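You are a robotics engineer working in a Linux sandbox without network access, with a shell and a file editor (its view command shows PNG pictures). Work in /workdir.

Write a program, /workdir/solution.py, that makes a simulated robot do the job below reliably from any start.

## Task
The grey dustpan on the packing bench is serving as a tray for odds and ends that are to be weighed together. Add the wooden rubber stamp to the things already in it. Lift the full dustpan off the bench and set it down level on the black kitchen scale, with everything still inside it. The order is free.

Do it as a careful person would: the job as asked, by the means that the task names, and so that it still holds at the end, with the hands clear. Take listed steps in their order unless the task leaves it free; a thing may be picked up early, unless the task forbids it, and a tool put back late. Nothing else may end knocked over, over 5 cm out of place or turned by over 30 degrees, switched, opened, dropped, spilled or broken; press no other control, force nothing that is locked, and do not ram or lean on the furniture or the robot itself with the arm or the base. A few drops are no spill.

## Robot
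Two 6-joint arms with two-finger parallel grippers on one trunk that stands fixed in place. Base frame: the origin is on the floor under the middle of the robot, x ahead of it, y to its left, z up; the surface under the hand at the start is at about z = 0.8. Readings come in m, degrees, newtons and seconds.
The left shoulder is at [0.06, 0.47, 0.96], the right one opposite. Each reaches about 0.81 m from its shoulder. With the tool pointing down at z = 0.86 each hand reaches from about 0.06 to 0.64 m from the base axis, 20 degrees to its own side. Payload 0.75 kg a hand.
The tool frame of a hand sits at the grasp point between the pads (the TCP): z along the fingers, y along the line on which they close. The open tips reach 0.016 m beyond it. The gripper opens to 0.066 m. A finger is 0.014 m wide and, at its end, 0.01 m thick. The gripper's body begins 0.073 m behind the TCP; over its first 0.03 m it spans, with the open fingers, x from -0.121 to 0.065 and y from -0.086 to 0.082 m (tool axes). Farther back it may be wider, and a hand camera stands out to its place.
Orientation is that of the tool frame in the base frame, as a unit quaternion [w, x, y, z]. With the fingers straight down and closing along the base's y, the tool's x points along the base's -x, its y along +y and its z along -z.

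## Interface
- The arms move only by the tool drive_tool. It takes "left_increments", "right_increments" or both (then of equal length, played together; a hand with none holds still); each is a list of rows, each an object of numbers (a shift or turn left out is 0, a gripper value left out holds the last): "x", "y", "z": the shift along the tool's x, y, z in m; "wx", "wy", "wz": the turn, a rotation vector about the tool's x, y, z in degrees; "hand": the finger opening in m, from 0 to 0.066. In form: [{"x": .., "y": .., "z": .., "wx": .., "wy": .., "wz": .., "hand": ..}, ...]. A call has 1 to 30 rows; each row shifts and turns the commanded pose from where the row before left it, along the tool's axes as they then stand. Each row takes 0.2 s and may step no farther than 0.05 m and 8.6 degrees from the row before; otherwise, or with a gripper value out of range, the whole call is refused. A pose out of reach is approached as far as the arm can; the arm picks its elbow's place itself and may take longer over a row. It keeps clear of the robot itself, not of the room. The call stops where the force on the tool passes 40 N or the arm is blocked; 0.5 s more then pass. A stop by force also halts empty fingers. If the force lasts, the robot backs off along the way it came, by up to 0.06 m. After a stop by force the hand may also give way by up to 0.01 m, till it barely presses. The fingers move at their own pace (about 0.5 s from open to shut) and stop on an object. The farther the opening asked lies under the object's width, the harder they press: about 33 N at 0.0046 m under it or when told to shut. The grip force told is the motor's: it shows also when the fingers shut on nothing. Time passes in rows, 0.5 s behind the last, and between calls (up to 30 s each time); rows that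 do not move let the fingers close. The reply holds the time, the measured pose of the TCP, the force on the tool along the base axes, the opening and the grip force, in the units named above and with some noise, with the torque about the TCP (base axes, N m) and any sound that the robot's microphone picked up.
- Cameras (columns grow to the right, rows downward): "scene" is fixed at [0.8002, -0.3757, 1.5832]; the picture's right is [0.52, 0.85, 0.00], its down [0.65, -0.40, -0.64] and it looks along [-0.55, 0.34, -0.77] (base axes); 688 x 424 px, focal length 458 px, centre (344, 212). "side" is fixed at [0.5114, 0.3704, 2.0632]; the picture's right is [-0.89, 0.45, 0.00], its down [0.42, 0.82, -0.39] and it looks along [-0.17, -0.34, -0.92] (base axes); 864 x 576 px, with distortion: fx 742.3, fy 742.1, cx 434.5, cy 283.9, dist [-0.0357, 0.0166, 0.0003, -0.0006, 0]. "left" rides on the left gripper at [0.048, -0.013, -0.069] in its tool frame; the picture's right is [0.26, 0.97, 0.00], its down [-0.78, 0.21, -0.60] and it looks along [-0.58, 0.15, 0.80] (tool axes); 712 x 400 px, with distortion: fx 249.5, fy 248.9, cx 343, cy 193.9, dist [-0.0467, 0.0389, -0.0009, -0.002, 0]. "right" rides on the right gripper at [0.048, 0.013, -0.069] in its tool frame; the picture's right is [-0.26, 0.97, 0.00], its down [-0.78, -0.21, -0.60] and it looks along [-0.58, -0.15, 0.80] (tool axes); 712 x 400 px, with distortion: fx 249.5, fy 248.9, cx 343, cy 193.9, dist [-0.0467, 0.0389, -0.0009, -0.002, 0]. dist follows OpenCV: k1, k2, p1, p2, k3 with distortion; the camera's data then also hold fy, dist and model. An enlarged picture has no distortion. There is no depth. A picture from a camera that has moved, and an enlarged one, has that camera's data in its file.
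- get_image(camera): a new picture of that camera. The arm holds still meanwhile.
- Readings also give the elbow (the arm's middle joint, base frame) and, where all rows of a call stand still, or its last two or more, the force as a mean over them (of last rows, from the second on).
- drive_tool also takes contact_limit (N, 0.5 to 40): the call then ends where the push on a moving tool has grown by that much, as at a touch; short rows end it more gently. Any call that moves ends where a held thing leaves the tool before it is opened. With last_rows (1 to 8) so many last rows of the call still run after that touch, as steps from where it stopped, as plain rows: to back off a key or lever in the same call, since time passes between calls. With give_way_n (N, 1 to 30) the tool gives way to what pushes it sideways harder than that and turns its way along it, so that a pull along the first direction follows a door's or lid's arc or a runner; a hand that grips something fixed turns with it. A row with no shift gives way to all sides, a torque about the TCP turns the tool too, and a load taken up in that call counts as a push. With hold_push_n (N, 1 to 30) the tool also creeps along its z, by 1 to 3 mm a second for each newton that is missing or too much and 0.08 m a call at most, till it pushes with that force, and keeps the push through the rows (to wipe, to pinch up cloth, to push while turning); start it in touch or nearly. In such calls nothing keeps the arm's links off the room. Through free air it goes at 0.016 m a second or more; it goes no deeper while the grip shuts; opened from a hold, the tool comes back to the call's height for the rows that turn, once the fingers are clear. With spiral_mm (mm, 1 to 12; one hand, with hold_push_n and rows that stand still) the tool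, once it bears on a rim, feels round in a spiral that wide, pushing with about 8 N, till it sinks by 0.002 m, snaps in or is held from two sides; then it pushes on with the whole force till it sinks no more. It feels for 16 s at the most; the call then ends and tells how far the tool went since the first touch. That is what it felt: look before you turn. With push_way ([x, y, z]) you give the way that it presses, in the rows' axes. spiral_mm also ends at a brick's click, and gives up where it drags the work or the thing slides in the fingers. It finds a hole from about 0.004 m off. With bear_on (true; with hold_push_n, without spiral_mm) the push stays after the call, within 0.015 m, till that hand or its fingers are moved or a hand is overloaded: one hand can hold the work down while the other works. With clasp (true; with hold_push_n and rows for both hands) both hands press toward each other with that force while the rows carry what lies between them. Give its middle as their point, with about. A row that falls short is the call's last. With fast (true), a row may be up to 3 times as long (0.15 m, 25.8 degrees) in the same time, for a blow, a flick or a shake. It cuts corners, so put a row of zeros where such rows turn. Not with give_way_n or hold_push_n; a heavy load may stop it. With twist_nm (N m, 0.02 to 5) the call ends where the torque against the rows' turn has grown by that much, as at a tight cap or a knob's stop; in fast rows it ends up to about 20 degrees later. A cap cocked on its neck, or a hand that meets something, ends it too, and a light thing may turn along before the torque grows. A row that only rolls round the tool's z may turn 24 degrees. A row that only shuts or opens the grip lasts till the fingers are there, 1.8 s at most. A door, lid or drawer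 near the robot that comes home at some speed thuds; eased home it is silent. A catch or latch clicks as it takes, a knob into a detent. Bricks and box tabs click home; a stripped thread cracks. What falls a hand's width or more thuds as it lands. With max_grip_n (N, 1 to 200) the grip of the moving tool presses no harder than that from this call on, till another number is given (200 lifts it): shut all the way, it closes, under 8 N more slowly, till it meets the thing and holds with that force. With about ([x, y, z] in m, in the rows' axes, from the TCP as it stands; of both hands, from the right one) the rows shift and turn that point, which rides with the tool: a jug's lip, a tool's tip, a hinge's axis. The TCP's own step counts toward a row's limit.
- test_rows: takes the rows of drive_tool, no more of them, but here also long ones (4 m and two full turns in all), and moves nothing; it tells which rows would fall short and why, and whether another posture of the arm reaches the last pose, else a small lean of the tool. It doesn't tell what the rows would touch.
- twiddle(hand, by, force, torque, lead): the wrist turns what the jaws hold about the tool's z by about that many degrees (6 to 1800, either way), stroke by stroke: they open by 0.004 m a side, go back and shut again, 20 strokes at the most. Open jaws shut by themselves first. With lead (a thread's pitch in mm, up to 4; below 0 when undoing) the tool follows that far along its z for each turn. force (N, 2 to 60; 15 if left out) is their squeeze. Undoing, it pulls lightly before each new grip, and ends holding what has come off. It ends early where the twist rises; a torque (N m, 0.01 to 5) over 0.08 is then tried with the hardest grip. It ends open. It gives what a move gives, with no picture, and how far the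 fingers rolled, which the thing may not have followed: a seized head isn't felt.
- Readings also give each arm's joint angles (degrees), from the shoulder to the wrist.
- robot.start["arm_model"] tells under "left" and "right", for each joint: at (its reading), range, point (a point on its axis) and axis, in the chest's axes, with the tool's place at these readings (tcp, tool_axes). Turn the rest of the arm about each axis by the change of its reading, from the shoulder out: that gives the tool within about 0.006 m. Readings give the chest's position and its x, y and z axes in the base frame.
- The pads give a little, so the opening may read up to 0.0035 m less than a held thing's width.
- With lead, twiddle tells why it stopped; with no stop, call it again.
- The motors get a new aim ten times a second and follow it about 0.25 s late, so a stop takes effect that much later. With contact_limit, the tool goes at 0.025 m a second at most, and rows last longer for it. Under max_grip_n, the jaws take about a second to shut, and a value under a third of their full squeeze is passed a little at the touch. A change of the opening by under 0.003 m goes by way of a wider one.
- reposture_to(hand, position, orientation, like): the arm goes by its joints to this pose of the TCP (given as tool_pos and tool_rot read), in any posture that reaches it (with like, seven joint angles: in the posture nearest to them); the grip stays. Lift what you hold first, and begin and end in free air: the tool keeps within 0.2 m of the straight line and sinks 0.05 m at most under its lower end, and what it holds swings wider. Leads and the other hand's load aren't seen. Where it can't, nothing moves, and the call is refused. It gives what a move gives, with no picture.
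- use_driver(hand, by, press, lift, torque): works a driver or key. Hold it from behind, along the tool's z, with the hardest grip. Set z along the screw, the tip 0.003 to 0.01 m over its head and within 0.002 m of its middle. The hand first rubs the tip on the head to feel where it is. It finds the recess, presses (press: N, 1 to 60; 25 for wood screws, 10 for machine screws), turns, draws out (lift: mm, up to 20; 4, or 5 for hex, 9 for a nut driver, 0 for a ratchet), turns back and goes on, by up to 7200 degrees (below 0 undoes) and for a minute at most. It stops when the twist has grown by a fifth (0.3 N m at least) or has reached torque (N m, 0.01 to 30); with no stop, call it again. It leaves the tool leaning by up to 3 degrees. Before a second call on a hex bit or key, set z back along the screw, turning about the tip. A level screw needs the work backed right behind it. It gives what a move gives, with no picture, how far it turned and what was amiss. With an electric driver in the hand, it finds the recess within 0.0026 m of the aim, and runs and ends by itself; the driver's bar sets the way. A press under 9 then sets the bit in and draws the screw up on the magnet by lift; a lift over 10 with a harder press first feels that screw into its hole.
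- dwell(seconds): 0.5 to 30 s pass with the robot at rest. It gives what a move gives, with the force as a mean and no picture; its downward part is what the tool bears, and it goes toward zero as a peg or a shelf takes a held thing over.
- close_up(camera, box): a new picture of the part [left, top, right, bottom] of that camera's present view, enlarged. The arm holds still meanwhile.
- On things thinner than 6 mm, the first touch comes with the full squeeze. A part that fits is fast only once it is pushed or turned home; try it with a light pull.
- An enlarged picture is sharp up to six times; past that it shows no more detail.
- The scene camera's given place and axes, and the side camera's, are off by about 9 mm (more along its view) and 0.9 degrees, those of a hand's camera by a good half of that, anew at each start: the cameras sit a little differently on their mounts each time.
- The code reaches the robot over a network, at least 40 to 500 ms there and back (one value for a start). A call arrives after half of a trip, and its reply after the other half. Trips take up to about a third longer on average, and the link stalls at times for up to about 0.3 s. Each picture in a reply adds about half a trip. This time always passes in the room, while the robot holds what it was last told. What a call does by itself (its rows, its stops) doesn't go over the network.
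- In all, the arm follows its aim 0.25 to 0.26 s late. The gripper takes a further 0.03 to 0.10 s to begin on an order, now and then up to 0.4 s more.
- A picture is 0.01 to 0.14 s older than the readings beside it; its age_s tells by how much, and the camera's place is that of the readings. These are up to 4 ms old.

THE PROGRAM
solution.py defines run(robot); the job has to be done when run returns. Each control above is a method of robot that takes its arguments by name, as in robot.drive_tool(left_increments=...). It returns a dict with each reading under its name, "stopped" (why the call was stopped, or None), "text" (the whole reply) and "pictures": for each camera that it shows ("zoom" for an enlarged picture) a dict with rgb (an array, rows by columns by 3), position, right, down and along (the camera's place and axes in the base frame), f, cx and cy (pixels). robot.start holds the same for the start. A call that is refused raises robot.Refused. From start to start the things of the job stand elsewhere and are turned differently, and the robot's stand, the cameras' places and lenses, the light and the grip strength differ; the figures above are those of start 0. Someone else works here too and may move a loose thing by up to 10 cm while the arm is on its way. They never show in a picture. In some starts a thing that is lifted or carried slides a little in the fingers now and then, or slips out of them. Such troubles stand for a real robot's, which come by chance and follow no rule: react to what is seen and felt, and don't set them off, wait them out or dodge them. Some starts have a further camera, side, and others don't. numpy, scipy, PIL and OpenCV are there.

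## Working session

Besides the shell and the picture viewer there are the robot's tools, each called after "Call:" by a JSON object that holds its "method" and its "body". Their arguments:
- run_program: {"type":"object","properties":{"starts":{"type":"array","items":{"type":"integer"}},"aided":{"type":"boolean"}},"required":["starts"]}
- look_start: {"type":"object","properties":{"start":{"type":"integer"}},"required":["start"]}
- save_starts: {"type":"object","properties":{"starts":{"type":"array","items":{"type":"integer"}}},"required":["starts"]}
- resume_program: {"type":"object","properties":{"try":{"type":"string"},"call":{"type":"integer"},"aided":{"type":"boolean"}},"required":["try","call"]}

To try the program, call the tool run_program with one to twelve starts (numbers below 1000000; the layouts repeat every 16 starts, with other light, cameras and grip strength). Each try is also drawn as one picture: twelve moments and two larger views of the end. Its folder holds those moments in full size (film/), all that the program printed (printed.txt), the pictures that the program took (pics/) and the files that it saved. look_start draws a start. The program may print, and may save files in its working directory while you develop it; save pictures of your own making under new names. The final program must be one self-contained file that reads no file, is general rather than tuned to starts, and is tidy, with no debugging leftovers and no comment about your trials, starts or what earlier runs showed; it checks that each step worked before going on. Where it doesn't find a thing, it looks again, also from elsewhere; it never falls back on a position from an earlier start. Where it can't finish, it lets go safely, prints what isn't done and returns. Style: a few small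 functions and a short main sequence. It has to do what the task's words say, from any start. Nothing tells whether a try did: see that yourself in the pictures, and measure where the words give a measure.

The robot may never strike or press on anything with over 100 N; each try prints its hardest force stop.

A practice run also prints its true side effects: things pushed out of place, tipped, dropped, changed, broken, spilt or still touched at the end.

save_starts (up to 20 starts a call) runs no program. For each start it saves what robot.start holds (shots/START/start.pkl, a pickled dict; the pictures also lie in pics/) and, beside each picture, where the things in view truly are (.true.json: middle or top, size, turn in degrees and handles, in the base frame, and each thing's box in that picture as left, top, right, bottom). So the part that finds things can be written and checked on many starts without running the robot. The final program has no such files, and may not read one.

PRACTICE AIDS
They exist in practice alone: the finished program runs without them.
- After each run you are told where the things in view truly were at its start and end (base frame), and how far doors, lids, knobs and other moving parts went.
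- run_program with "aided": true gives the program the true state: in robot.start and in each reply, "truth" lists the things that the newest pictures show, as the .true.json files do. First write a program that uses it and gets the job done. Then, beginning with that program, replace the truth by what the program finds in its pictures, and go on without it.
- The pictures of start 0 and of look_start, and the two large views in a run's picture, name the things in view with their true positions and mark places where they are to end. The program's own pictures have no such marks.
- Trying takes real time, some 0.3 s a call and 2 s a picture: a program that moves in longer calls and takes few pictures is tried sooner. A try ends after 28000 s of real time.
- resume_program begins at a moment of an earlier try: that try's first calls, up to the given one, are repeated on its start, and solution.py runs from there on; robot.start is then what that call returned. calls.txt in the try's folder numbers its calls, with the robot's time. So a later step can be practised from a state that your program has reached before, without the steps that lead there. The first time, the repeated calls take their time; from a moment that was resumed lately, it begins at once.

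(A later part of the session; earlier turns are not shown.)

Call:
{"method": "run_program", "body": {"starts": [4,11,10], "aided": true}}

```text
start 4: the program ran to its end; ended at 305 s after 153 calls; force stops 1, the hardest at 40 N; side effects: none; picture: runs/008_start4/film.png
truly, at the start (base frame, m): rubber stamp middle [0.442, 0.011, 0.839], turned -22.0 degrees; dustpan top [0.45, 0.187, 0.805], turned 0.0 degrees; dustpan middle [0.412, 0.187, 0.832], turned 0.0 degrees; kitchen scale pan top [0.425, -0.232, 0.824], turned 0.0 degrees; empty tape core middle [0.45, 0.248, 0.828], turned -90.0 degrees; kitchen scale middle [0.425, -0.25, 0.812], turned 0.0 degrees; marker pen middle [0.475, 0.137, 0.813], turned -90.0 degrees; kitchen scale tare button middle [0.503, -0.356, 0.825], slid to -0.0 (shut 0.0, open 0.002); this way up label middle [0.598, -0.103, 0.801], turned -90.0 degrees; fragile label middle [0.598, 0.003, 0.801], turned -90.0 degrees; packing slip middle [0.61, -0.262, 0.8]; label backing sheet middle [0.635, -0.05, 0.8], turned -90.0 degrees; sponge middle [0.62, 0.39, 0.816]; checked label middle [0.671, -0.103, 0.801], turned -90.0 degrees; heavy label middle [0.671, 0.003, 0.801], turned -90.0 degrees
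truly, at the end (base frame, m): rubber stamp middle [0.404, 0.134, 0.843], turned -85.0 degrees; dustpan top [0.426, 0.157, 0.805], turned -2.0 degrees; dustpan middle [0.388, 0.158, 0.832], turned -2.0 degrees; kitchen scale pan top [0.425, -0.232, 0.824], turned 0.0 degrees; marker pen middle [0.476, 0.116, 0.813], turned -86.0 degrees; empty tape core middle [0.428, 0.221, 0.828], turned -91.0 degrees; fragile label middle [0.598, 0.003, 0.801], turned -90.0 degrees; this way up label middle [0.598, -0.103, 0.801], turned -90.0 degrees; label backing sheet middle [0.635, -0.05, 0.8], turned -90.0 degrees; kitchen scale middle [0.425, -0.25, 0.812], turned 0.0 degrees; heavy label middle [0.671, 0.003, 0.801], turned -90.0 degrees; checked label middle [0.671, -0.103, 0.801], turned -90.0 degrees; packing slip middle [0.61, -0.262, 0.8]; top desk pedestal drawer middle [0.543, 0.1, 0.503], slid to 0.0 (shut 0.0, open 0.455); spare tape roll middle [0.755, 0.16, 0.824], turned -90.0 degrees; kitchen scale tare button middle [0.503, -0.356, 0.825], slid to -0.0 (shut 0.0, open 0.002)
truly, parts that move: kitchen scale tare button slides from 0 (shut) to 2 (open) mm: -0 at the start, -0 to -0 on the way, -0 at the end; top desk pedestal drawer slides from 0 (shut) to 455 (open) mm: 0 at the start, 0 to 0 on the way, 0 at the end
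Looking again, since the left arm was stopped: stopped in row 1 (left hand): the force on the tool passed its limit at 40 N (the readings are from after the stop); the commanded pose is now the measured one.
Looking again, since the dustpan is not where it was seen.
Looking again, since the dustpan is not where it was seen.
Looking again, since the dustpan is not where it was seen.
Not done.

start 11: the program ran to its end; ended at 254 s after 114 calls; force stops 0; side effects: none; picture: runs/008_start11/film.png
truly, at the start (base frame, m): rubber stamp middle [0.368, -0.072, 0.839], turned 10.0 degrees; dustpan top [0.4, 0.187, 0.805], turned 0.0 degrees; dustpan middle [0.362, 0.187, 0.832], turned 0.0 degrees; kitchen scale pan top [0.375, -0.232, 0.824], turned 0.0 degrees; empty tape core middle [0.4, 0.248, 0.828], turned -90.0 degrees; marker pen middle [0.425, 0.137, 0.813], turned -90.0 degrees; kitchen scale middle [0.375, -0.25, 0.812], turned 0.0 degrees; this way up label middle [0.548, -0.103, 0.801], turned -90.0 degrees; fragile label middle [0.548, 0.003, 0.801], turned -90.0 degrees; label backing sheet middle [0.585, -0.05, 0.8], turned -90.0 degrees; kitchen scale tare button middle [0.453, -0.356, 0.825], slid to -0.0 (shut 0.0, open 0.002); sponge middle [0.57, 0.39, 0.816]; packing slip middle [0.56, -0.262, 0.8]; checked label middle [0.621, -0.103, 0.801], turned -90.0 degrees; heavy label middle [0.621, 0.003, 0.801], turned -90.0 degrees; spare tape roll middle [0.705, 0.16, 0.824], turned -90.0 degrees
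truly, at the end (base frame, m): rubber stamp middle [0.363, 0.139, 0.842], turned 101.0 degrees; dustpan top [0.4, 0.187, 0.805], turned 0.0 degrees; dustpan middle [0.362, 0.187, 0.832], turned 0.0 degrees; kitchen scale pan top [0.375, -0.232, 0.824], turned 0.0 degrees; marker pen middle [0.425, 0.137, 0.813], turned -90.0 degrees; empty tape core middle [0.4, 0.247, 0.828], turned -90.0 degrees; fragile label middle [0.548, 0.003, 0.801], turned -90.0 degrees; this way up label middle [0.548, -0.103, 0.801], turned -90.0 degrees; label backing sheet middle [0.585, -0.05, 0.8], turned -90.0 degrees; heavy label middle [0.621, 0.003, 0.801], turned -90.0 degrees; kitchen scale middle [0.375, -0.25, 0.812], turned 0.0 degrees; checked label middle [0.621, -0.103, 0.801], turned -90.0 degrees; spare tape roll middle [0.705, 0.16, 0.824], turned -90.0 degrees; packing slip middle [0.56, -0.262, 0.8]; sponge middle [0.57, 0.39, 0.816]; kitchen scale tare button middle [0.453, -0.356, 0.825], slid to -0.0 (shut 0.0, open 0.002)
truly, parts that move: kitchen scale tare button slides from 0 (shut) to 2 (open) mm: -0 at the start, -0 to -0 on the way, -0 at the end
Looking again, since the dustpan is not where it was seen.
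Looking again, since the dustpan is not where it was seen.
Looking again, since the dustpan is not where it was seen.
Looking again, since the dustpan is not where it was seen.
Looking again, since the dustpan is not where it was seen.
Not done.

start 10: the program ran to its end; ended at 221 s after 113 calls; force stops 0; side effects: none; picture: runs/008_start10/film.png
truly, at the start (base frame, m): rubber stamp middle [0.472, -0.15, 0.839], turned 140.0 degrees; dustpan top [0.4, 0.087, 0.805], turned 0.0 degrees; dustpan middle [0.362, 0.087, 0.832], turned 0.0 degrees; kitchen scale pan top [0.375, -0.332, 0.824], turned 0.0 degrees; kitchen scale middle [0.375, -0.35, 0.812], turned 0.0 degrees; empty tape core middle [0.4, 0.147, 0.828], turned -90.0 degrees; kitchen scale tare button middle [0.453, -0.456, 0.825], slid to -0.0 (shut 0.0, open 0.002); marker pen middle [0.425, 0.037, 0.813], turned -90.0 degrees; packing slip middle [0.56, -0.362, 0.8]; this way up label middle [0.548, -0.203, 0.801], turned -90.0 degrees; label backing sheet middle [0.585, -0.15, 0.8], turned -90.0 degrees; checked label middle [0.621, -0.203, 0.801], turned -90.0 degrees; packing slip middle [0.56, -0.525, 0.8]; fragile label middle [0.548, -0.097, 0.801], turned -90.0 degrees; heavy label middle [0.621, -0.097, 0.801], turned -90.0 degrees; sponge middle [0.57, 0.29, 0.816]
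truly, at the end (base frame, m): rubber stamp middle [0.38, 0.06, 0.843], turned 99.0 degrees; dustpan top [0.4, 0.087, 0.805], turned 0.0 degrees; dustpan middle [0.362, 0.087, 0.832], turned 0.0 degrees; kitchen scale pan top [0.375, -0.332, 0.824], turned 0.0 degrees; marker pen middle [0.425, 0.037, 0.813], turned -90.0 degrees; empty tape core middle [0.4, 0.147, 0.828], turned -90.0 degrees; fragile label middle [0.548, -0.097, 0.801], turned -90.0 degrees; label backing sheet middle [0.585, -0.15, 0.8], turned -90.0 degrees; this way up label middle [0.548, -0.203, 0.801], turned -90.0 degrees; heavy label middle [0.621, -0.097, 0.801], turned -90.0 degrees; checked label middle [0.621, -0.203, 0.801], turned -90.0 degrees; kitchen scale middle [0.375, -0.35, 0.812], turned 0.0 degrees; spare tape roll middle [0.705, 0.06, 0.824], turned -90.0 degrees; sponge middle [0.57, 0.29, 0.816]; packing slip middle [0.56, -0.362, 0.8]; top desk pedestal drawer middle [0.493, 0.0, 0.503], slid to 0.0 (shut 0.0, open 0.455)
truly, parts that move: kitchen scale tare button slides from 0 (shut) to 2 (open) mm: -0 at the start, -0 to -0 on the way, -0 at the end; top desk pedestal drawer slides from 0 (shut) to 455 (open) mm: 0 at the start, 0 to 0 on the way, 0 at the end
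Looking again, since the dustpan is not where it was seen.
Looking again, since the dustpan is not where it was seen.
Looking again, since the dustpan is not where it was seen.
Looking again, since the dustpan is not where it was seen.
Looking again, since the dustpan is not where it was seen.
Not done.
```

```bash
cd /workdir; ls; ls runs; wc -l src/*.py dev/*.py; cat build.sh
```

```text
__pycache__
build.sh
dev
pics
runs
shots
solution.py
src
start0
summ.py
002_start0
003_start0
004_start10
004_start4
004_start7
005_start21
005_start3
006_start0
006_start11
006_start4
007_start10
007_start11
007_start4
008_start10
008_start11
008_start4
   19 src/0_head.py
   45 src/1_poses.py
  120 src/2_shapes.py
  149 src/3_vision.py
   39 src/4_chain.py
  112 src/5_arm.py
  138 src/6_find.py
  163 src/7_steps.py
   26 dev/ba.py
   54 dev/base.py
   24 dev/e1.py
   40 dev/e2.py
   39 dev/e3.py
   13 dev/e4.py
   56 dev/fitf.py
   13 dev/fv.py
   53 dev/geom.py
   90 dev/harness.py
   35 dev/kin.py
    3 dev/lib.py
   27 dev/models.py
   10 dev/mont.py
   14 dev/mv.py
    7 dev/pm.py
   12 dev/t1.py
   27 dev/t2.py
   11 dev/t3.py
   15 dev/t4.py
   11 dev/t5.py
   13 dev/t6.py
   20 dev/t7.py
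   16 dev/t8.py
   13 dev/t9.py
   32 dev/tune.py
   28 dev/tv.py
  213 dev/vision.py
 1700 total
#!/bin/sh
cd /workdir && cat src/*.py > solution.py && if [ "$1" = dev ]; then cat dev/harness.py >> solution.py; fi; python3 -m py_compile solution.py && wc -l solution.py
```

```bash
cd /workdir; cat src/0_head.py src/1_poses.py src/2_shapes.py src/3_vision.py
```

```text
"""Put the rubber stamp into the dustpan, then set the dustpan down on the kitchen scale.

Things are found by fitting the outlines of simple solid models to the edges in the pictures: roughly
in a fixed camera, and exactly, relative to the fingers, in the camera of the hand that takes them.
Lengths are in metres and angles in degrees; poses are 4 x 4 matrices in the base frame.
"""
import itertools

import cv2
import numpy as np
from numpy.linalg import inv, norm
from scipy.spatial import ConvexHull
from scipy.spatial.transform import Rotation


class Setback(Exception):
    """A step did not work out; the robot has to look again before it goes on."""


# ---------------------------------------------------------------- poses

def shift(x=0.0, y=0.0, z=0.0):
    pose = np.eye(4)
    pose[:3, 3] = x, y, z
    return pose


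def turn(x=0.0, y=0.0, z=0.0):
    """A turn by a rotation vector in degrees."""
    pose = np.eye(4)
    pose[:3, :3] = Rotation.from_rotvec([x, y, z], degrees=True).as_matrix()
    return pose


def placed(position, axes):
    """The pose with this position and the axes of another pose."""
    pose = axes.copy()
    pose[:3, 3] = position
    return pose


def apply(pose, points):
    return np.asarray(points) @ pose[:3, :3].T + pose[:3, 3]


def nudge(pose, step):
    """Shift (m) and turn (degrees) a pose about its own origin, along the base axes."""
    return placed(pose[:3, 3] + step[:3], turn(*step[3:]) @ pose)


def gap(start, end):
    """The nudge that takes one pose to another."""
    spin = Rotation.from_matrix(end[:3, :3] @ start[:3, :3].T).as_rotvec(degrees=True)
    return np.r_[end[:3, 3] - start[:3, 3], spin]


def yaw(pose):
    return np.degrees(np.arctan2(pose[1, 0], pose[0, 0]))


def tilt(pose):
    return np.degrees(np.arccos(np.clip(pose[2, 2], -1, 1)))


# ---------------------------------------------------------------- shapes made of convex parts

class Part:
    """A convex solid with sample points along its edges. It looks brighter (contrast 1) or darker (-1)
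    than what is around it, or either (0); with contrast None it only hides other parts."""

    def __init__(self, corners, contrast=0, spacing=0.008):
        hull = ConvexHull(corners)
        self.corners, self.planes, self.contrast = hull.points, hull.equations, contrast
        samples = []
        for face, (ends, neighbours) in enumerate(zip(hull.simplices, hull.neighbors)):
            for k, other in enumerate(neighbours):
                if other > face and self.planes[face, :3] @ self.planes[other, :3] < 0.9999:
                    a, b = hull.points[np.delete(ends, k)]
                    n = int(np.ceil(norm(b - a) / spacing))
                    samples += [[*(a + (b - a) * (i + 0.5) / n), *((b - a) / n), face, other] for i in range(n)]
        samples = np.array(samples)
        self.points, self.steps, self.faces = samples[:, :3], samples[:, 3:6], samples[:, 6:].astype(int)

    def rim(self, eye):
        """Points of the outline seen from the eye, and the outward normals of their planes of sight."""
        facing = self.planes @ [*eye, 1] > 0
        on = facing[self.faces[:, 0]] != facing[self.faces[:, 1]]
        normals = np.cross(self.steps[on], self.points[on] - eye)
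        outward = self.planes[self.faces[on], :3].sum(axis=1)
        return self.points[on], normals * np.sign((normals * outward).sum(axis=1, keepdims=True))

    def hides(self, eye, points, depth):
        """Which of the rays from the eye to the points, cut to this share of their length, hit the part."""
        slope = (points - eye) @ self.planes[:, :3].T
        with np.errstate(divide='ignore', invalid='ignore'):
            meet = -(self.planes @ [*eye, 1]) / slope
        enter = np.where(slope < 0, meet, 0).max(axis=1)
        leave = np.where(slope > 0, meet, np.inf).min(axis=1)
        return enter < np.minimum(leave, depth)


def box(xs, ys, zs):
    return [(x, y, z) for x in xs for y in ys for z in zs]


def rounded_box(half_x, half_y, radius, zs):
    angles = np.radians(np.arange(0, 360, 15) + 7.5)
    return [(np.sign(c) * (half_x - radius) + radius * c, np.sign(s) * (half_y - radius) + radius * s, z)
            for c, s in zip(np.cos(angles), np.sin(angles)) for z in zs]


def lathe(profile, sides=24):
    """A body turned about the z axis from (radius, z) pairs."""
    angles = np.linspace(0, 2 * np.pi, sides, endpoint=False)
    return np.array([(r * np.cos(a), r * np.sin(a), z) for r, z in profile for a in angles])


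class Shape:
    """Parts in a frame of their own, and the channel of a picture in which their outline shows.
    Where that channel is a colour, only the outer outline of the whole shows."""

    def __init__(self, parts, channel='light'):
        self.parts, self.channel = parts, channel
        self.corners = np.concatenate([part.corners for part in parts])

    def outline(self, eye):
        """Visible outline points, the normals of their planes of sight, and their contrasts."""
        depth = 0.99 if self.channel == 'light' else np.inf
        rims = [(i, *part.rim(eye)) for i, part in enumerate(self.parts) if part.contrast is not None]
        owner = np.concatenate([[i] * len(points) for i, points, _ in rims]).astype(int)
        points, normals = (np.concatenate([rim[k] for rim in rims]) for k in (1, 2))
        seen = ~np.any([part.hides(eye, points, depth) & (owner != i) for i, part in enumerate(self.parts)], axis=0)
        return points[seen], normals[seen], np.array([self.parts[i].contrast for i in owner[seen]])


def fingers_shape():
    """The ends of the two wide open fingers, in the tool's frame."""
    parts = []
    for side in (-1, 1):
        y = side * WIDE_OPEN / 2
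        tip = box((-0.0017, 0.0077), (y, y + side * 0.002), [0.016])
        root = box((-0.0184, 0.0244), [y + side * 0.0048], [-0.03]) + box((-0.0114, 0.0174), [y + side * 0.0219], [-0.03])
        parts += [Part(tip + root, -1, 0.002), Part(box((-0.03, 0.03), (y, y + side * 0.03), (-0.024, -0.04)), None)]
    return Shape(parts)


def pan_shape():
    """The dustpan. Its origin is under the middle of its floor, with x toward the lip."""
    back, ridge, half, height = -0.0815, 0.0897, 0.1225, 0.045
    lip = box([ridge], (-0.121, 0.121), (0, 0.0105)) + box([0.1335], (-half, half), (0, 0.001))
    walls = [box((back, -0.032), ys, (0, height)) + box([0.1205], ys, (0, 0.0015)) for ys in ((-half, -0.121), (0.121, half))]
    walls.append(box((back, -0.08), (-half, half), (0, height)))
    handle = lathe([(0.0115, 0), (0.0125, 0.044), (0.0125, 0.09), (0.0105, 0.12), (0.004, 0.129)], 12)
    handle = apply(shift(back, 0, 0.042) @ turn(y=-86), handle)
    floor = box((back, ridge), (-half, half), (0, 0.003))
    return Shape([Part(lip, -1), Part(handle), Part(floor, None)] + [Part(wall) for wall in walls])


def scale_shapes():
    """The scale, and its display alone. The origin is under the middle; display and tare button lie toward -y."""
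    display = Part(box((-0.031, 0.031), (-0.119, -0.095), (SCALE_TOP, SCALE_TOP + 0.0005)), 1, 0.004)
    return Shape([Part(rounded_box(0.12, 0.14, 0.023, (0.006, SCALE_TOP)), -1), display, display]), Shape([display])


def stamp_shape():
    """The stamp. Its origin is the middle of its knob. The block's long sides may bear a label."""
    knob = [(KNOB * np.sin(a), KNOB * np.cos(a)) for a in np.radians(np.arange(8, 125, 14))] + [(0.0065, -0.027)]
    neck = [(0.0065, -0.025), (0.009, -0.0445)]
    top = rounded_box(0.0315, 0.0152, 0.0035, (-0.0445, -0.047))
    ends = [apply(shift(x), rounded_box(0.004, 0.0152, 0.0035, (-0.045, -0.0575))) for x in (-0.0275, 0.0275)]
    middle = box((-0.027, 0.027), (-0.0148, 0.0148), (-0.046, -0.061))
    wooden = [lathe(knob, 20), lathe(neck, 12), top, *ends]
    return Shape([Part(corners, 1, 0.003) for corners in wooden] + [Part(middle, None)], 'wood')


BENCH = 0.8
SCALE_TOP = 0.024
PAN_FLOOR = 0.004
KNOB = 0.0165
KNOB_HEIGHT = 0.061
WIDE_OPEN = 0.066
FINGERS, PAN, STAMP, (SCALE, DISPLAY) = fingers_shape(), pan_shape(), stamp_shape(), scale_shapes()


# ---------------------------------------------------------------- finding shapes in pictures

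class View:
    """An undistorted picture with its camera's pose (x right, y down, z along)."""

    def __init__(self, picture):
        self.focal = np.array([picture['f'], picture.get('fy', picture['f'])])
        self.centre = np.array([picture['cx'], picture['cy']])
        self.pose = shift(*picture['position'])
        axes = np.c_[picture['right'], picture['down'], picture['along']]
        self.pose[:3, :3] = Rotation.from_matrix(axes).as_matrix()
        rgb = np.asarray(picture['rgb'], np.uint8)
        self.usable = np.ones(rgb.shape[:2], np.uint8)
        if picture.get('dist') is not None:
            lens = np.array([[self.focal[0], 0, self.centre[0]], [0, self.focal[1], self.centre[1]], [0, 0, 1]])
            rgb, self.usable = (cv2.undistort(im, lens, np.array(picture['dist'], float)) for im in (rgb, self.usable))
        self.usable = cv2.erode(self.usable, np.ones((7, 7), np.uint8), borderValue=0)
        self.rgb = rgb
        self.channels = colour_channels(rgb)

    def project(self, points):
        local = apply(inv(self.pose), points)
        return self.centre + self.focal * local[..., :2] / np.maximum(local[..., 2:], 1e-3)

    def shows(self, pixels):
        return sample(self.usable, pixels, cv2.INTER_NEAREST) > 0

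    def cover(self, pixels):
        """Leave out the part of the picture that these pixels span."""
        cv2.fillConvexPoly(self.usable, cv2.convexHull(np.clip(pixels, -2e4, 2e4).astype(np.int32)), 0)

    def outline(self, shape, pose):
        """A shape's outline in this picture: points (base frame), pixels, pixel normals, contrasts, weights."""
        points, normals, contrast = shape.outline(apply(inv(pose), self.pose[:3, 3]))
        points = apply(pose, points)
        pixels = self.project(points)
        normals = (normals @ pose[:3, :3].T @ self.pose[:3, :3])[:, :2]
        size = norm(normals, axis=1)
        weights = size / np.maximum(norm(points - self.pose[:3, 3], axis=1), 0.02)
        shown = self.shows(pixels) & (size > 0)
        return points[shown], pixels[shown], normals[shown] / size[shown, None], contrast[shown], weights[shown] / weights.sum()


def sample(image, pixels, mode=cv2.INTER_LINEAR):
    grid = np.clip(pixels, -1e4, 1e4).astype(np.float32).reshape(len(pixels), -1, 2)
    return cv2.remap(image, grid, None, mode).reshape(pixels.shape[:-1])


def colour_channels(rgb):
    """Brightness and the likeness to the stamp's wood, scaled so that a clear edge is a step of about one."""
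    logs = np.log(cv2.GaussianBlur(rgb.astype(np.float32), (0, 0), 0.7) + 12)
    warm, green = logs[..., 0] - logs[..., 2], logs[..., 1] - (logs[..., 0] + logs[..., 2]) / 2
    grey = (np.abs(warm) < 0.35) & (logs[..., 1] > 4.3)
    warm, green = warm - np.median(warm[grey]), green - np.median(green[grey])
    wood = np.clip(warm / 0.6, 0, 1) * np.clip(2 - np.abs(green - 0.03) / 0.09, 0, 1)
    return {'light': logs.mean(axis=2) / 0.15, 'wood': wood * 2}


def edge_strength(view, shape, pixels, normals, contrast, offsets):
    """How much the picture looks like the shape's edge at these offsets along each normal, from 0 to 1."""
    image = view.channels[shape.channel]
    spots = pixels[:, None] + normals[:, None] * offsets[:, None]
    across, along = normals[:, None] * 1.0, normals[:, None, ::-1] * [1.0, -1.0]
    step = sum(sample(image, spots - across + k * along) - sample(image, spots + across + k * along) for k in (-1.5, 0, 1.5)) / 3
    side = sample(image, spots + along) - sample(image, spots - along)
    step = np.where(contrast[:, None] == 0, np.abs(step), step * contrast[:, None])
    step = np.maximum(step - np.abs(side), 0) * view.shows(spots)
    return step / (step + 0.35)


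def match(view, shape, pose):
    """The share of the shape's visible outline that lies on edges of the picture."""
    _, pixels, normals, contrast, weights = view.outline(shape, pose)
    if weights.sum() < 0.15:
        return 0.0
    strength = edge_strength(view, shape, pixels, normals, contrast, np.array([-1.0, 0.0, 1.0])).max(axis=1)
    return float(strength @ weights / max(weights.sum(), 0.5))


def refine(view, shape, pose, spread, reaches=(12, 8, 5, 3, 2), prior=None):
    """Pull a pose onto the edges in the picture. It stays near the prior within about the spread (a nudge)."""
    prior = pose if prior is None else prior
    for reach in reaches:
        points, pixels, normals, contrast, weights = view.outline(shape, pose)
        if len(points) < 12:
            break
        offsets = np.arange(-reach - 1, reach + 1.1, 0.5)
        strength = edge_strength(view, shape, pixels, normals, contrast, offsets)
        peak = (strength >= np.roll(strength, 1, 1)) & (strength >= np.roll(strength, -1, 1))
        strength = strength ** 2 * peak
        arms = points - pose[:3, 3]
        motions = [np.broadcast_to(axis, arms.shape) for axis in np.eye(3)] + [np.cross(np.radians(axis), arms) for axis in np.eye(3)]
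        slopes = np.stack([((view.project(points + 1e-4 * m) - pixels) * normals).sum(axis=1) / 1e-4 for m in motions], axis=1)
        trust = 40 * weights / weights.sum()
        step = np.zeros(6)
        for width in reach * np.array([0.6, 0.5, 0.4, 0.35, 0.3, 0.3]) + 0.3:
            votes = strength * np.exp(-0.5 * ((offsets - (slopes @ step)[:, None]) / width) ** 2)
            total = votes.sum(axis=1)
            weighted = slopes.T * trust * total / (total + 0.15) / width ** 2
            stiffness = 1 / np.asarray(spread) ** 2
            step = np.linalg.solve(weighted @ slopes + np.diag(stiffness),
                                   weighted @ (votes @ offsets / (total + 1e-9)) + stiffness * gap(pose, prior))
        pose = nudge(pose, step)
    return pose


def edge_maps(view, channel, blur):
    """For twelve directions, how near each pixel is to an edge that gets darker in that direction."""
    image = view.channels[channel]
    slope_x, slope_y = (cv2.Sobel(image, cv2.CV_32F, *order) / 4 * view.usable for order in ((1, 0), (0, 1)))
    size = np.hypot(slope_x, slope_y) + 1e-6
    maps = []
    for angle in np.radians(np.arange(0, 360, 30)):
        fit = np.clip(-(slope_x * np.cos(angle) + slope_y * np.sin(angle)) / size, 0, 1) ** 8 * size ** 2 / (size ** 2 + 0.15)
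        fit = cv2.blur(fit.astype(np.float32), (3, 3))
        maps.append(cv2.GaussianBlur(cv2.dilate(fit, np.ones((blur | 1,) * 2, np.uint8)), (0, 0), blur / 2))
    signed = np.array(maps)
    either = np.maximum(signed, np.roll(signed, 6, axis=0))
    return np.concatenate([signed - 0.5 * signed.mean(axis=0), either - 0.5 * either.mean(axis=0)])


def search(view, shape, guesses, spread, tries=3000, keep=8, blur=5):
    """The best pose within the spread (a nudge) of any of the guesses, and its match."""
    maps = edge_maps(view, shape.channel, blur)
    random = np.random.default_rng(0)
    spread = np.asarray(spread, float)
    found = []
    for guess in guesses:
        points, _, normals, contrast, weights = view.outline(shape, guess)
        if weights.sum() < 0.15:
            continue
        pick = np.searchsorted(np.cumsum(weights), (np.arange(80) + 0.5) / 80 * weights.sum())
        angle = np.degrees(np.arctan2(normals[pick, 1], normals[pick, 0])) + 180 * (contrast[pick] < 0)
        layer = np.round(angle / 30).astype(int) % 12 + 12 * (contrast[pick] == 0)
        steps = random.uniform(-1, 1, (tries, 6)) * spread
        for narrow in (0.25, 0.12, 0):
            turns = Rotation.from_rotvec(steps[:, 3:], degrees=True).as_matrix()
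            pixels = view.project((points[pick] - guess[:3, 3]) @ turns.transpose(0, 2, 1) + guess[:3, 3] + steps[:, None, :3])
            columns, rows = np.clip(np.round(pixels), 0, [maps.shape[2] - 1, maps.shape[1] - 1]).astype(int).transpose(2, 0, 1)
            scores = (maps[layer, rows, columns] * view.usable[rows, columns]).mean(axis=1) * min(1, 2 * weights.sum())
            best = steps[np.argsort(-scores)[:max(4, tries // 100)]]
            steps = np.clip(np.concatenate([best, np.repeat(best, 30, axis=0)]), -spread, spread)
            steps[len(best):] += random.normal(size=(30 * len(best), 6)) * spread * narrow
        found += [(scores.max(), nudge(guess, best[0]), guess)]
    found.sort(key=lambda entry: -entry[0])
    poses = [refine(view, shape, pose, spread + 1e-5, (1.5 * blur, blur, 3, 2, 2), guess) for _, pose, guess in found[:keep]]
    return max(((pose, match(view, shape, pose)) for pose in poses), key=lambda entry: entry[1], default=(None, 0.0))
```

```bash
cd /workdir; cat src/4_chain.py src/5_arm.py src/6_find.py
```

```text
# ---------------------------------------------------------------- the arms

class Chain:
    """An arm's kinematics, from the robot's own description of it."""

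    def __init__(self, start, side):
        model = start['arm_model'][side]
        chest = shift(*start['chest position'])
        chest[:3, :3] = np.array(start['chest axes']).T
        self.used = [i for i, (low, high) in enumerate(model['range']) if high > low]
        self.at, self.limits, axes, points = (np.array(model[key], float)[self.used] for key in ('at', 'range', 'axis', 'point'))
        self.axes = axes @ chest[:3, :3].T / norm(axes, axis=1, keepdims=True)
        self.points = apply(chest, points)
        self.tool = shift(*model['tcp'])
        self.tool[:3, :3] = Rotation.from_matrix(np.array(model['tool_axes']).T).as_matrix()
        self.tool = chest @ self.tool

    def forward(self, joints):
        """The tool's pose, and its nudge for one degree of each joint."""
        pose, axes, points = np.eye(4), [], []
        for axis, point, angle in zip(self.axes, self.points, joints - self.at):
            axes.append(pose[:3, :3] @ axis)
            points.append(apply(pose, point))
            pose = pose @ shift(*point) @ turn(*axis * angle) @ shift(*-point)
        pose = pose @ self.tool
        return pose, np.c_[np.cross(np.radians(axes), pose[:3, 3] - points), axes].T

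    def solve(self, pose, joints):
        """The joint angles for a pose, found from those given; None if it is out of reach."""
        for _ in range(30):
            reached, slopes = self.forward(joints)
            miss = gap(reached, pose)
            if norm(miss[:3]) < 2e-4 and norm(miss[3:]) < 0.05:
                return joints
            step = np.linalg.lstsq(slopes, miss, rcond=None)[0]
            joints = np.clip(joints + step * min(1, 25 / np.abs(step).max()), *self.limits.T)
        return None


DOWN = turn(y=180)
STAND_OFF = 0.09


class Arm:
    """One arm with its gripper and its hand camera."""

    def __init__(self, robot, side):
        self.robot, self.side, self.reply = robot, side, robot.start
        self.chain = chain = Chain(robot.start, side)
        self.shoulder, self.wrist = chain.points[1], apply(inv(chain.tool), chain.points[4])
        self.length = norm(np.diff(chain.points[[1, 2, 4]], axis=0), axis=1).sum()
        self.brightest = robot.start['pictures'][side]['rgb']
        self.mount = inv(self.pose()) @ View(robot.start['pictures'][side]).pose
        self.rest = shift(0.24, self.shoulder[1], BENCH + 0.33) @ turn(y=-30) @ DOWN
        self.rest_joints = chain.solve(self.rest, chain.at)

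    def pose(self):
        w, x, y, z = self.reply[self.side + '_tool_rot']
        pose = shift(*self.reply[self.side + '_tool_pos'])
        pose[:3, :3] = Rotation.from_quat([x, y, z, w]).as_matrix()
        return pose

    def opening(self):
        return self.reply[self.side + '_gripper_width']

    def holds(self):
        return self.opening() > 0.0015 and self.reply[self.side + '_gripper_force'] > 5

    def twist(self, pose):
        """By how much the hand is turned away from the arm's own direction."""
        outward = pose[:2, 3] - self.shoulder[:2]
        return np.degrees(np.arccos(np.clip(-pose[:2, 0] @ outward / norm(pose[:2, 0]) / norm(outward), -1, 1)))

    def reaches(self, poses, margin=0.022):
        """Whether the arm gets to these poses in turn, neither stretched out nor near a joint's limit."""
        if any(norm(apply(pose, self.wrist) - self.shoulder) > self.length - margin for pose in poses):
            return False
        joints = self.rest_joints
        for pose in poses:
            joints = self.chain.solve(pose, joints) if self.twist(pose) < 100 else None
            if joints is None or np.abs(joints[:, None] - self.chain.limits).min() < 10:
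                return False
        return True

    def drive(self, rows, **options):
        for first in range(0, len(rows), 30):
            self.reply = self.robot.drive_tool(**{self.side + '_increments': rows[first:first + 30]}, **options)
            if self.reply['stopped']:
                raise Setback(f"the {self.side} arm was stopped: {self.reply['stopped']}")

    def glide(self, target, pace=0.03):
        """One straight move toward a pose, by about this far a row."""
        pose = self.pose()
        whole = gap(pose, target)
        count = int(max(norm(whole[:3]) / pace, norm(whole[3:]) / (200 * pace))) + 1
        rows = []
        for _ in range(count):
            step = gap(np.eye(4), inv(pose) @ nudge(pose, whole / count))
            rows.append(dict(zip(('x', 'y', 'z', 'wx', 'wy', 'wz'), step.tolist())))
            pose = nudge(pose, whole / count)
        self.drive(rows)

    def move(self, target, pace=0.03, tolerance=0.005):
        """Go to a pose, and make up for what the soft joints leave of the way."""
        for _ in range(7):
            self.glide(target, pace)
            miss = gap(self.pose(), target)
            if norm(miss[:3]) < tolerance and norm(miss[3:]) < 300 * tolerance:
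                return

    def grip(self, opening):
        self.drive([{'hand': opening}])

    def touch_down(self, push):
        """Sink straight down until what is held bears with so many newtons on what is under it."""
        for _ in range(4):
            height = self.pose()[2, 3]
            self.drive([{}] * 18, hold_push_n=push, push_way=(-self.pose()[2, :3]).tolist())
            if height - self.pose()[2, 3] < 0.02:
                return

    def travel(self, target):
        """Go to a pose by way of the free air over the bench, leaving and arriving along the fingers."""
        here = self.pose()
        height = max(BENCH + 0.17, min(here[2, 3], target[2, 3]))
        for pose in (here, target):
            if pose[2, 3] < height - 0.02:
                self.glide(pose @ shift(z=(height - pose[2, 3]) / min(pose[2, 2], -0.5)), 0.02)
        self.move(target, tolerance=0.008)

    def park(self):
        if norm(gap(self.pose(), self.rest)[:3]) > 0.03:
            self.travel(self.rest)

    def look(self):
        """A picture of the wide open hand's camera, placed by where the fingers appear, and with them left out.
        The black fingers show best in the brightest of all such pictures so far."""
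        picture = self.robot.get_image(camera=self.side)['pictures'][self.side]
        self.brightest = np.maximum(self.brightest, picture['rgb'])
        view = View(picture)
        tool = view.pose @ inv(self.mount)
        seen, quality = search(View({**picture, 'rgb': self.brightest}), FINGERS, [tool] * 6, spread(0.012, 0.012, 0.7, 0.7), blur=7)
        if quality > 0.6:
            view.pose = tool @ inv(seen) @ view.pose
        corners = np.array([(0.010, 0.031, 0.018), (-0.004, 0.031, 0.018), (0.019, 0.061, -0.03), (-0.02, 0.036, -0.03)])
        for side in (-1, 1):
            tips, roots = view.project(apply(tool, corners * [1, side, 1])).reshape(2, 2, 2)
            view.cover(np.r_[tips, tips + 20 * (roots - tips)])
        return view


# ---------------------------------------------------------------- finding the things on the bench

WORK_AREA = np.array(box((0.2, 0.62), (-0.56, 0.42), (BENCH, BENCH + 0.08)))
FOUND = 0.5


def spread(sideways, up, lean, spin):
    return np.array([sideways, sideways, up, lean, lean, spin])


def close_view(robot, camera, points):
    """An enlarged picture of a fixed camera that takes in these points."""
    whole = View(robot.start['pictures'][camera])
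    size = np.array(whole.usable.shape[::-1])
    pixels = whole.project(points)
    low = np.clip(pixels.min(axis=0), 0, size - 60)
    high = np.clip(pixels.max(axis=0), low + 60, size)
    return View(robot.close_up(camera=camera, box=[int(v) for v in (*low, *high)])['pictures']['zoom'])


def along_ray(view, point, height):
    """The point at this height on the camera's line of sight through the given one."""
    eye = view.pose[:3, 3]
    return eye + (point - eye) * (height - eye[2]) / (point[2] - eye[2])


def at_rest(view, pose, like):
    """A fitted pose with the height and lean of a thing that rests: a picture tells little of how far off it is."""
    return placed(along_ray(view, pose[:3, 3], like[2, 3]), turn(z=gap(like, pose)[5]) @ like)


def bench_grid(yaws):
    return [shift(x, y, BENCH) @ turn(z=a) for x in (0.32, 0.42, 0.52) for y in np.arange(-0.4, 0.31, 0.1) for a in yaws]


def find_scale(view, lean):
    """The scale's pose; its display has to show, since the outline doesn't tell at which end the button is."""
    pose, quality = search(view, SCALE, bench_grid(range(0, 180, 30)), spread(0.05, 0.005 * lean, 0.5 * lean, 15), tries=1000)
    if pose is not None:
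        pose, quality = search(view, SCALE, [pose, pose @ turn(z=180)], spread(0.01, 0.003 * lean, 0.3 * lean, 2), tries=1000)
    if quality > FOUND and match(view, DISPLAY, pose) > FOUND:
        return at_rest(view, pose, shift(z=BENCH) @ turn(z=yaw(pose)))


def find_pan(view, lean):
    pose, quality = search(view, PAN, bench_grid((-30, 0, 30)), spread(0.05, 0.012, 1.5 * lean, 15), tries=1500)
    if pose is not None:
        pose, quality = search(view, PAN, [pose] * 4, spread(0.02, 0.015, 8, 8))
    if quality > FOUND:
        return at_rest(view, pose, shift(z=BENCH) @ turn(z=yaw(pose)))


def wooden_spots(view, cell=0.04):
    """Places on the bench where something of the stamp's colour shows."""
    rows, columns = np.nonzero((view.channels['wood'] > 1) & (view.usable > 0))
    rays = np.c_[(np.c_[columns, rows] - view.centre) / view.focal, np.ones(len(rows))] @ view.pose[:3, :3].T
    depths = (BENCH + 0.03 - view.pose[2, 3]) / np.minimum(rays[:, 2], -0.1)
    spots = view.pose[:3, 3] + rays * depths[:, None]
    areas = (depths / view.focal[0]) ** 2 * np.all((spots > WORK_AREA[0]) & (spots < WORK_AREA[-1]), axis=1)
    owner = np.unique(np.floor(spots[:, :2] / cell), axis=0, return_inverse=True)[1].ravel()
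    return [spots[owner == i].mean(axis=0) for i in np.nonzero(np.bincount(owner, areas) > 2.5e-4)[0]]


def stamp_guesses(spot):
    """The ways in which the stamp can rest around a spot: upright, on a long side, or on an end."""
    upright = [shift(*spot[:2], BENCH + KNOB_HEIGHT) @ turn(z=a) for a in range(0, 180, 30)]
    lying = [shift(*spot[:2], BENCH + height) @ turn(z=a) @ fallen @ shift(z=0.03)
             for height, fallen in ((KNOB, turn(x=90)), (0.024, turn(y=105))) for a in range(0, 360, 30)]
    return upright + lying


def find_stamp(view, lean):
    guesses = [guess for spot in wooden_spots(view) for guess in stamp_guesses(spot)]
    pose, quality = search(view, STAMP, guesses, spread(0.025, 0.01, 2 + 2 * lean, 15), tries=500, keep=16, blur=3)
    if quality > FOUND:
        return at_rest(view, pose, min(guesses, key=lambda guess: norm(gap(guess, pose)[3:])))


class Lookout:
    """Keeps track of the things. All poses are as the scene camera has them, so that they agree with each other."""

    def __init__(self, robot, arms):
        self.robot, self.arms = robot, arms
        self.pan = self.scale = self.stamp = None

    def views(self):
        """Pictures of the bench from one place after another, each with how far its camera may lean from its word."""
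        for camera in ('scene', 'side'):
            if camera in self.robot.start['pictures']:
                yield close_view(self.robot, camera, WORK_AREA), 1
        for x, y in itertools.product((0.3, 0.4), (0.28, 0.08)):
            for arm in self.arms:
                arm.travel(shift(x, np.copysign(y, arm.shoulder[1]), BENCH + 0.28) @ DOWN)
                view = arm.look()
                arm.park()
                yield view, 5

    def view_of(self, shape, pose, margin=0.03):
        points = apply(pose, shape.corners)[:, None] + box(*[(-margin, margin)] * 3)
        return close_view(self.robot, 'scene', points.reshape(-1, 3))

    def follow(self, shape, pose, leeway, resting=True):
        """The pose of a thing that should be near this one; None if it doesn't show there."""
        view = self.view_of(shape, pose, leeway[0] + 0.015)
        if shape is SCALE and self.pan is not None:
            view.cover(view.project(apply(self.pan, PAN.corners)))
        seen, quality = search(view, shape, [pose] * 6, leeway)
        if quality > FOUND:
            return at_rest(view, seen, pose) if resting else seen

    def find(self, name, shape, finder, last, leeway):
        """A thing's pose: where it last was if it still is there, else wherever it shows."""
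        pose = None if last is None else self.follow(shape, last, leeway)
        if pose is not None:
            return pose
        for view, lean in self.views():
            pose = finder(view, lean)
            if pose is not None:
                closer = self.follow(shape, pose, leeway)
                return pose if closer is None else closer
        raise Setback(f'the {name} is nowhere to be seen')

    def survey(self):
        for arm in self.arms:
            arm.park()
        self.pan = self.find('dustpan', PAN, find_pan, self.pan, spread(0.035, 0.012, 2, 8))
        self.scale = self.find('scale', SCALE, find_scale, self.scale, spread(0.035, 0.005, 0.4, 5))
        self.stamp = self.find('stamp', STAMP, find_stamp, self.stamp, spread(0.035, 0.01, 4, 15))

    def stamp_in_pan(self):
        x, y, _ = apply(inv(self.pan) @ self.stamp, [0, 0, -0.04])
        return abs(x) < 0.075 and abs(y) < 0.115

    def pan_on_scale(self):
        miss = gap(WEIGHING_PLACE, inv(self.scale) @ self.pan)
        return abs(miss[0]) < 0.025 and -0.011 < miss[1] < 0.022 and abs(miss[5]) < 8
```

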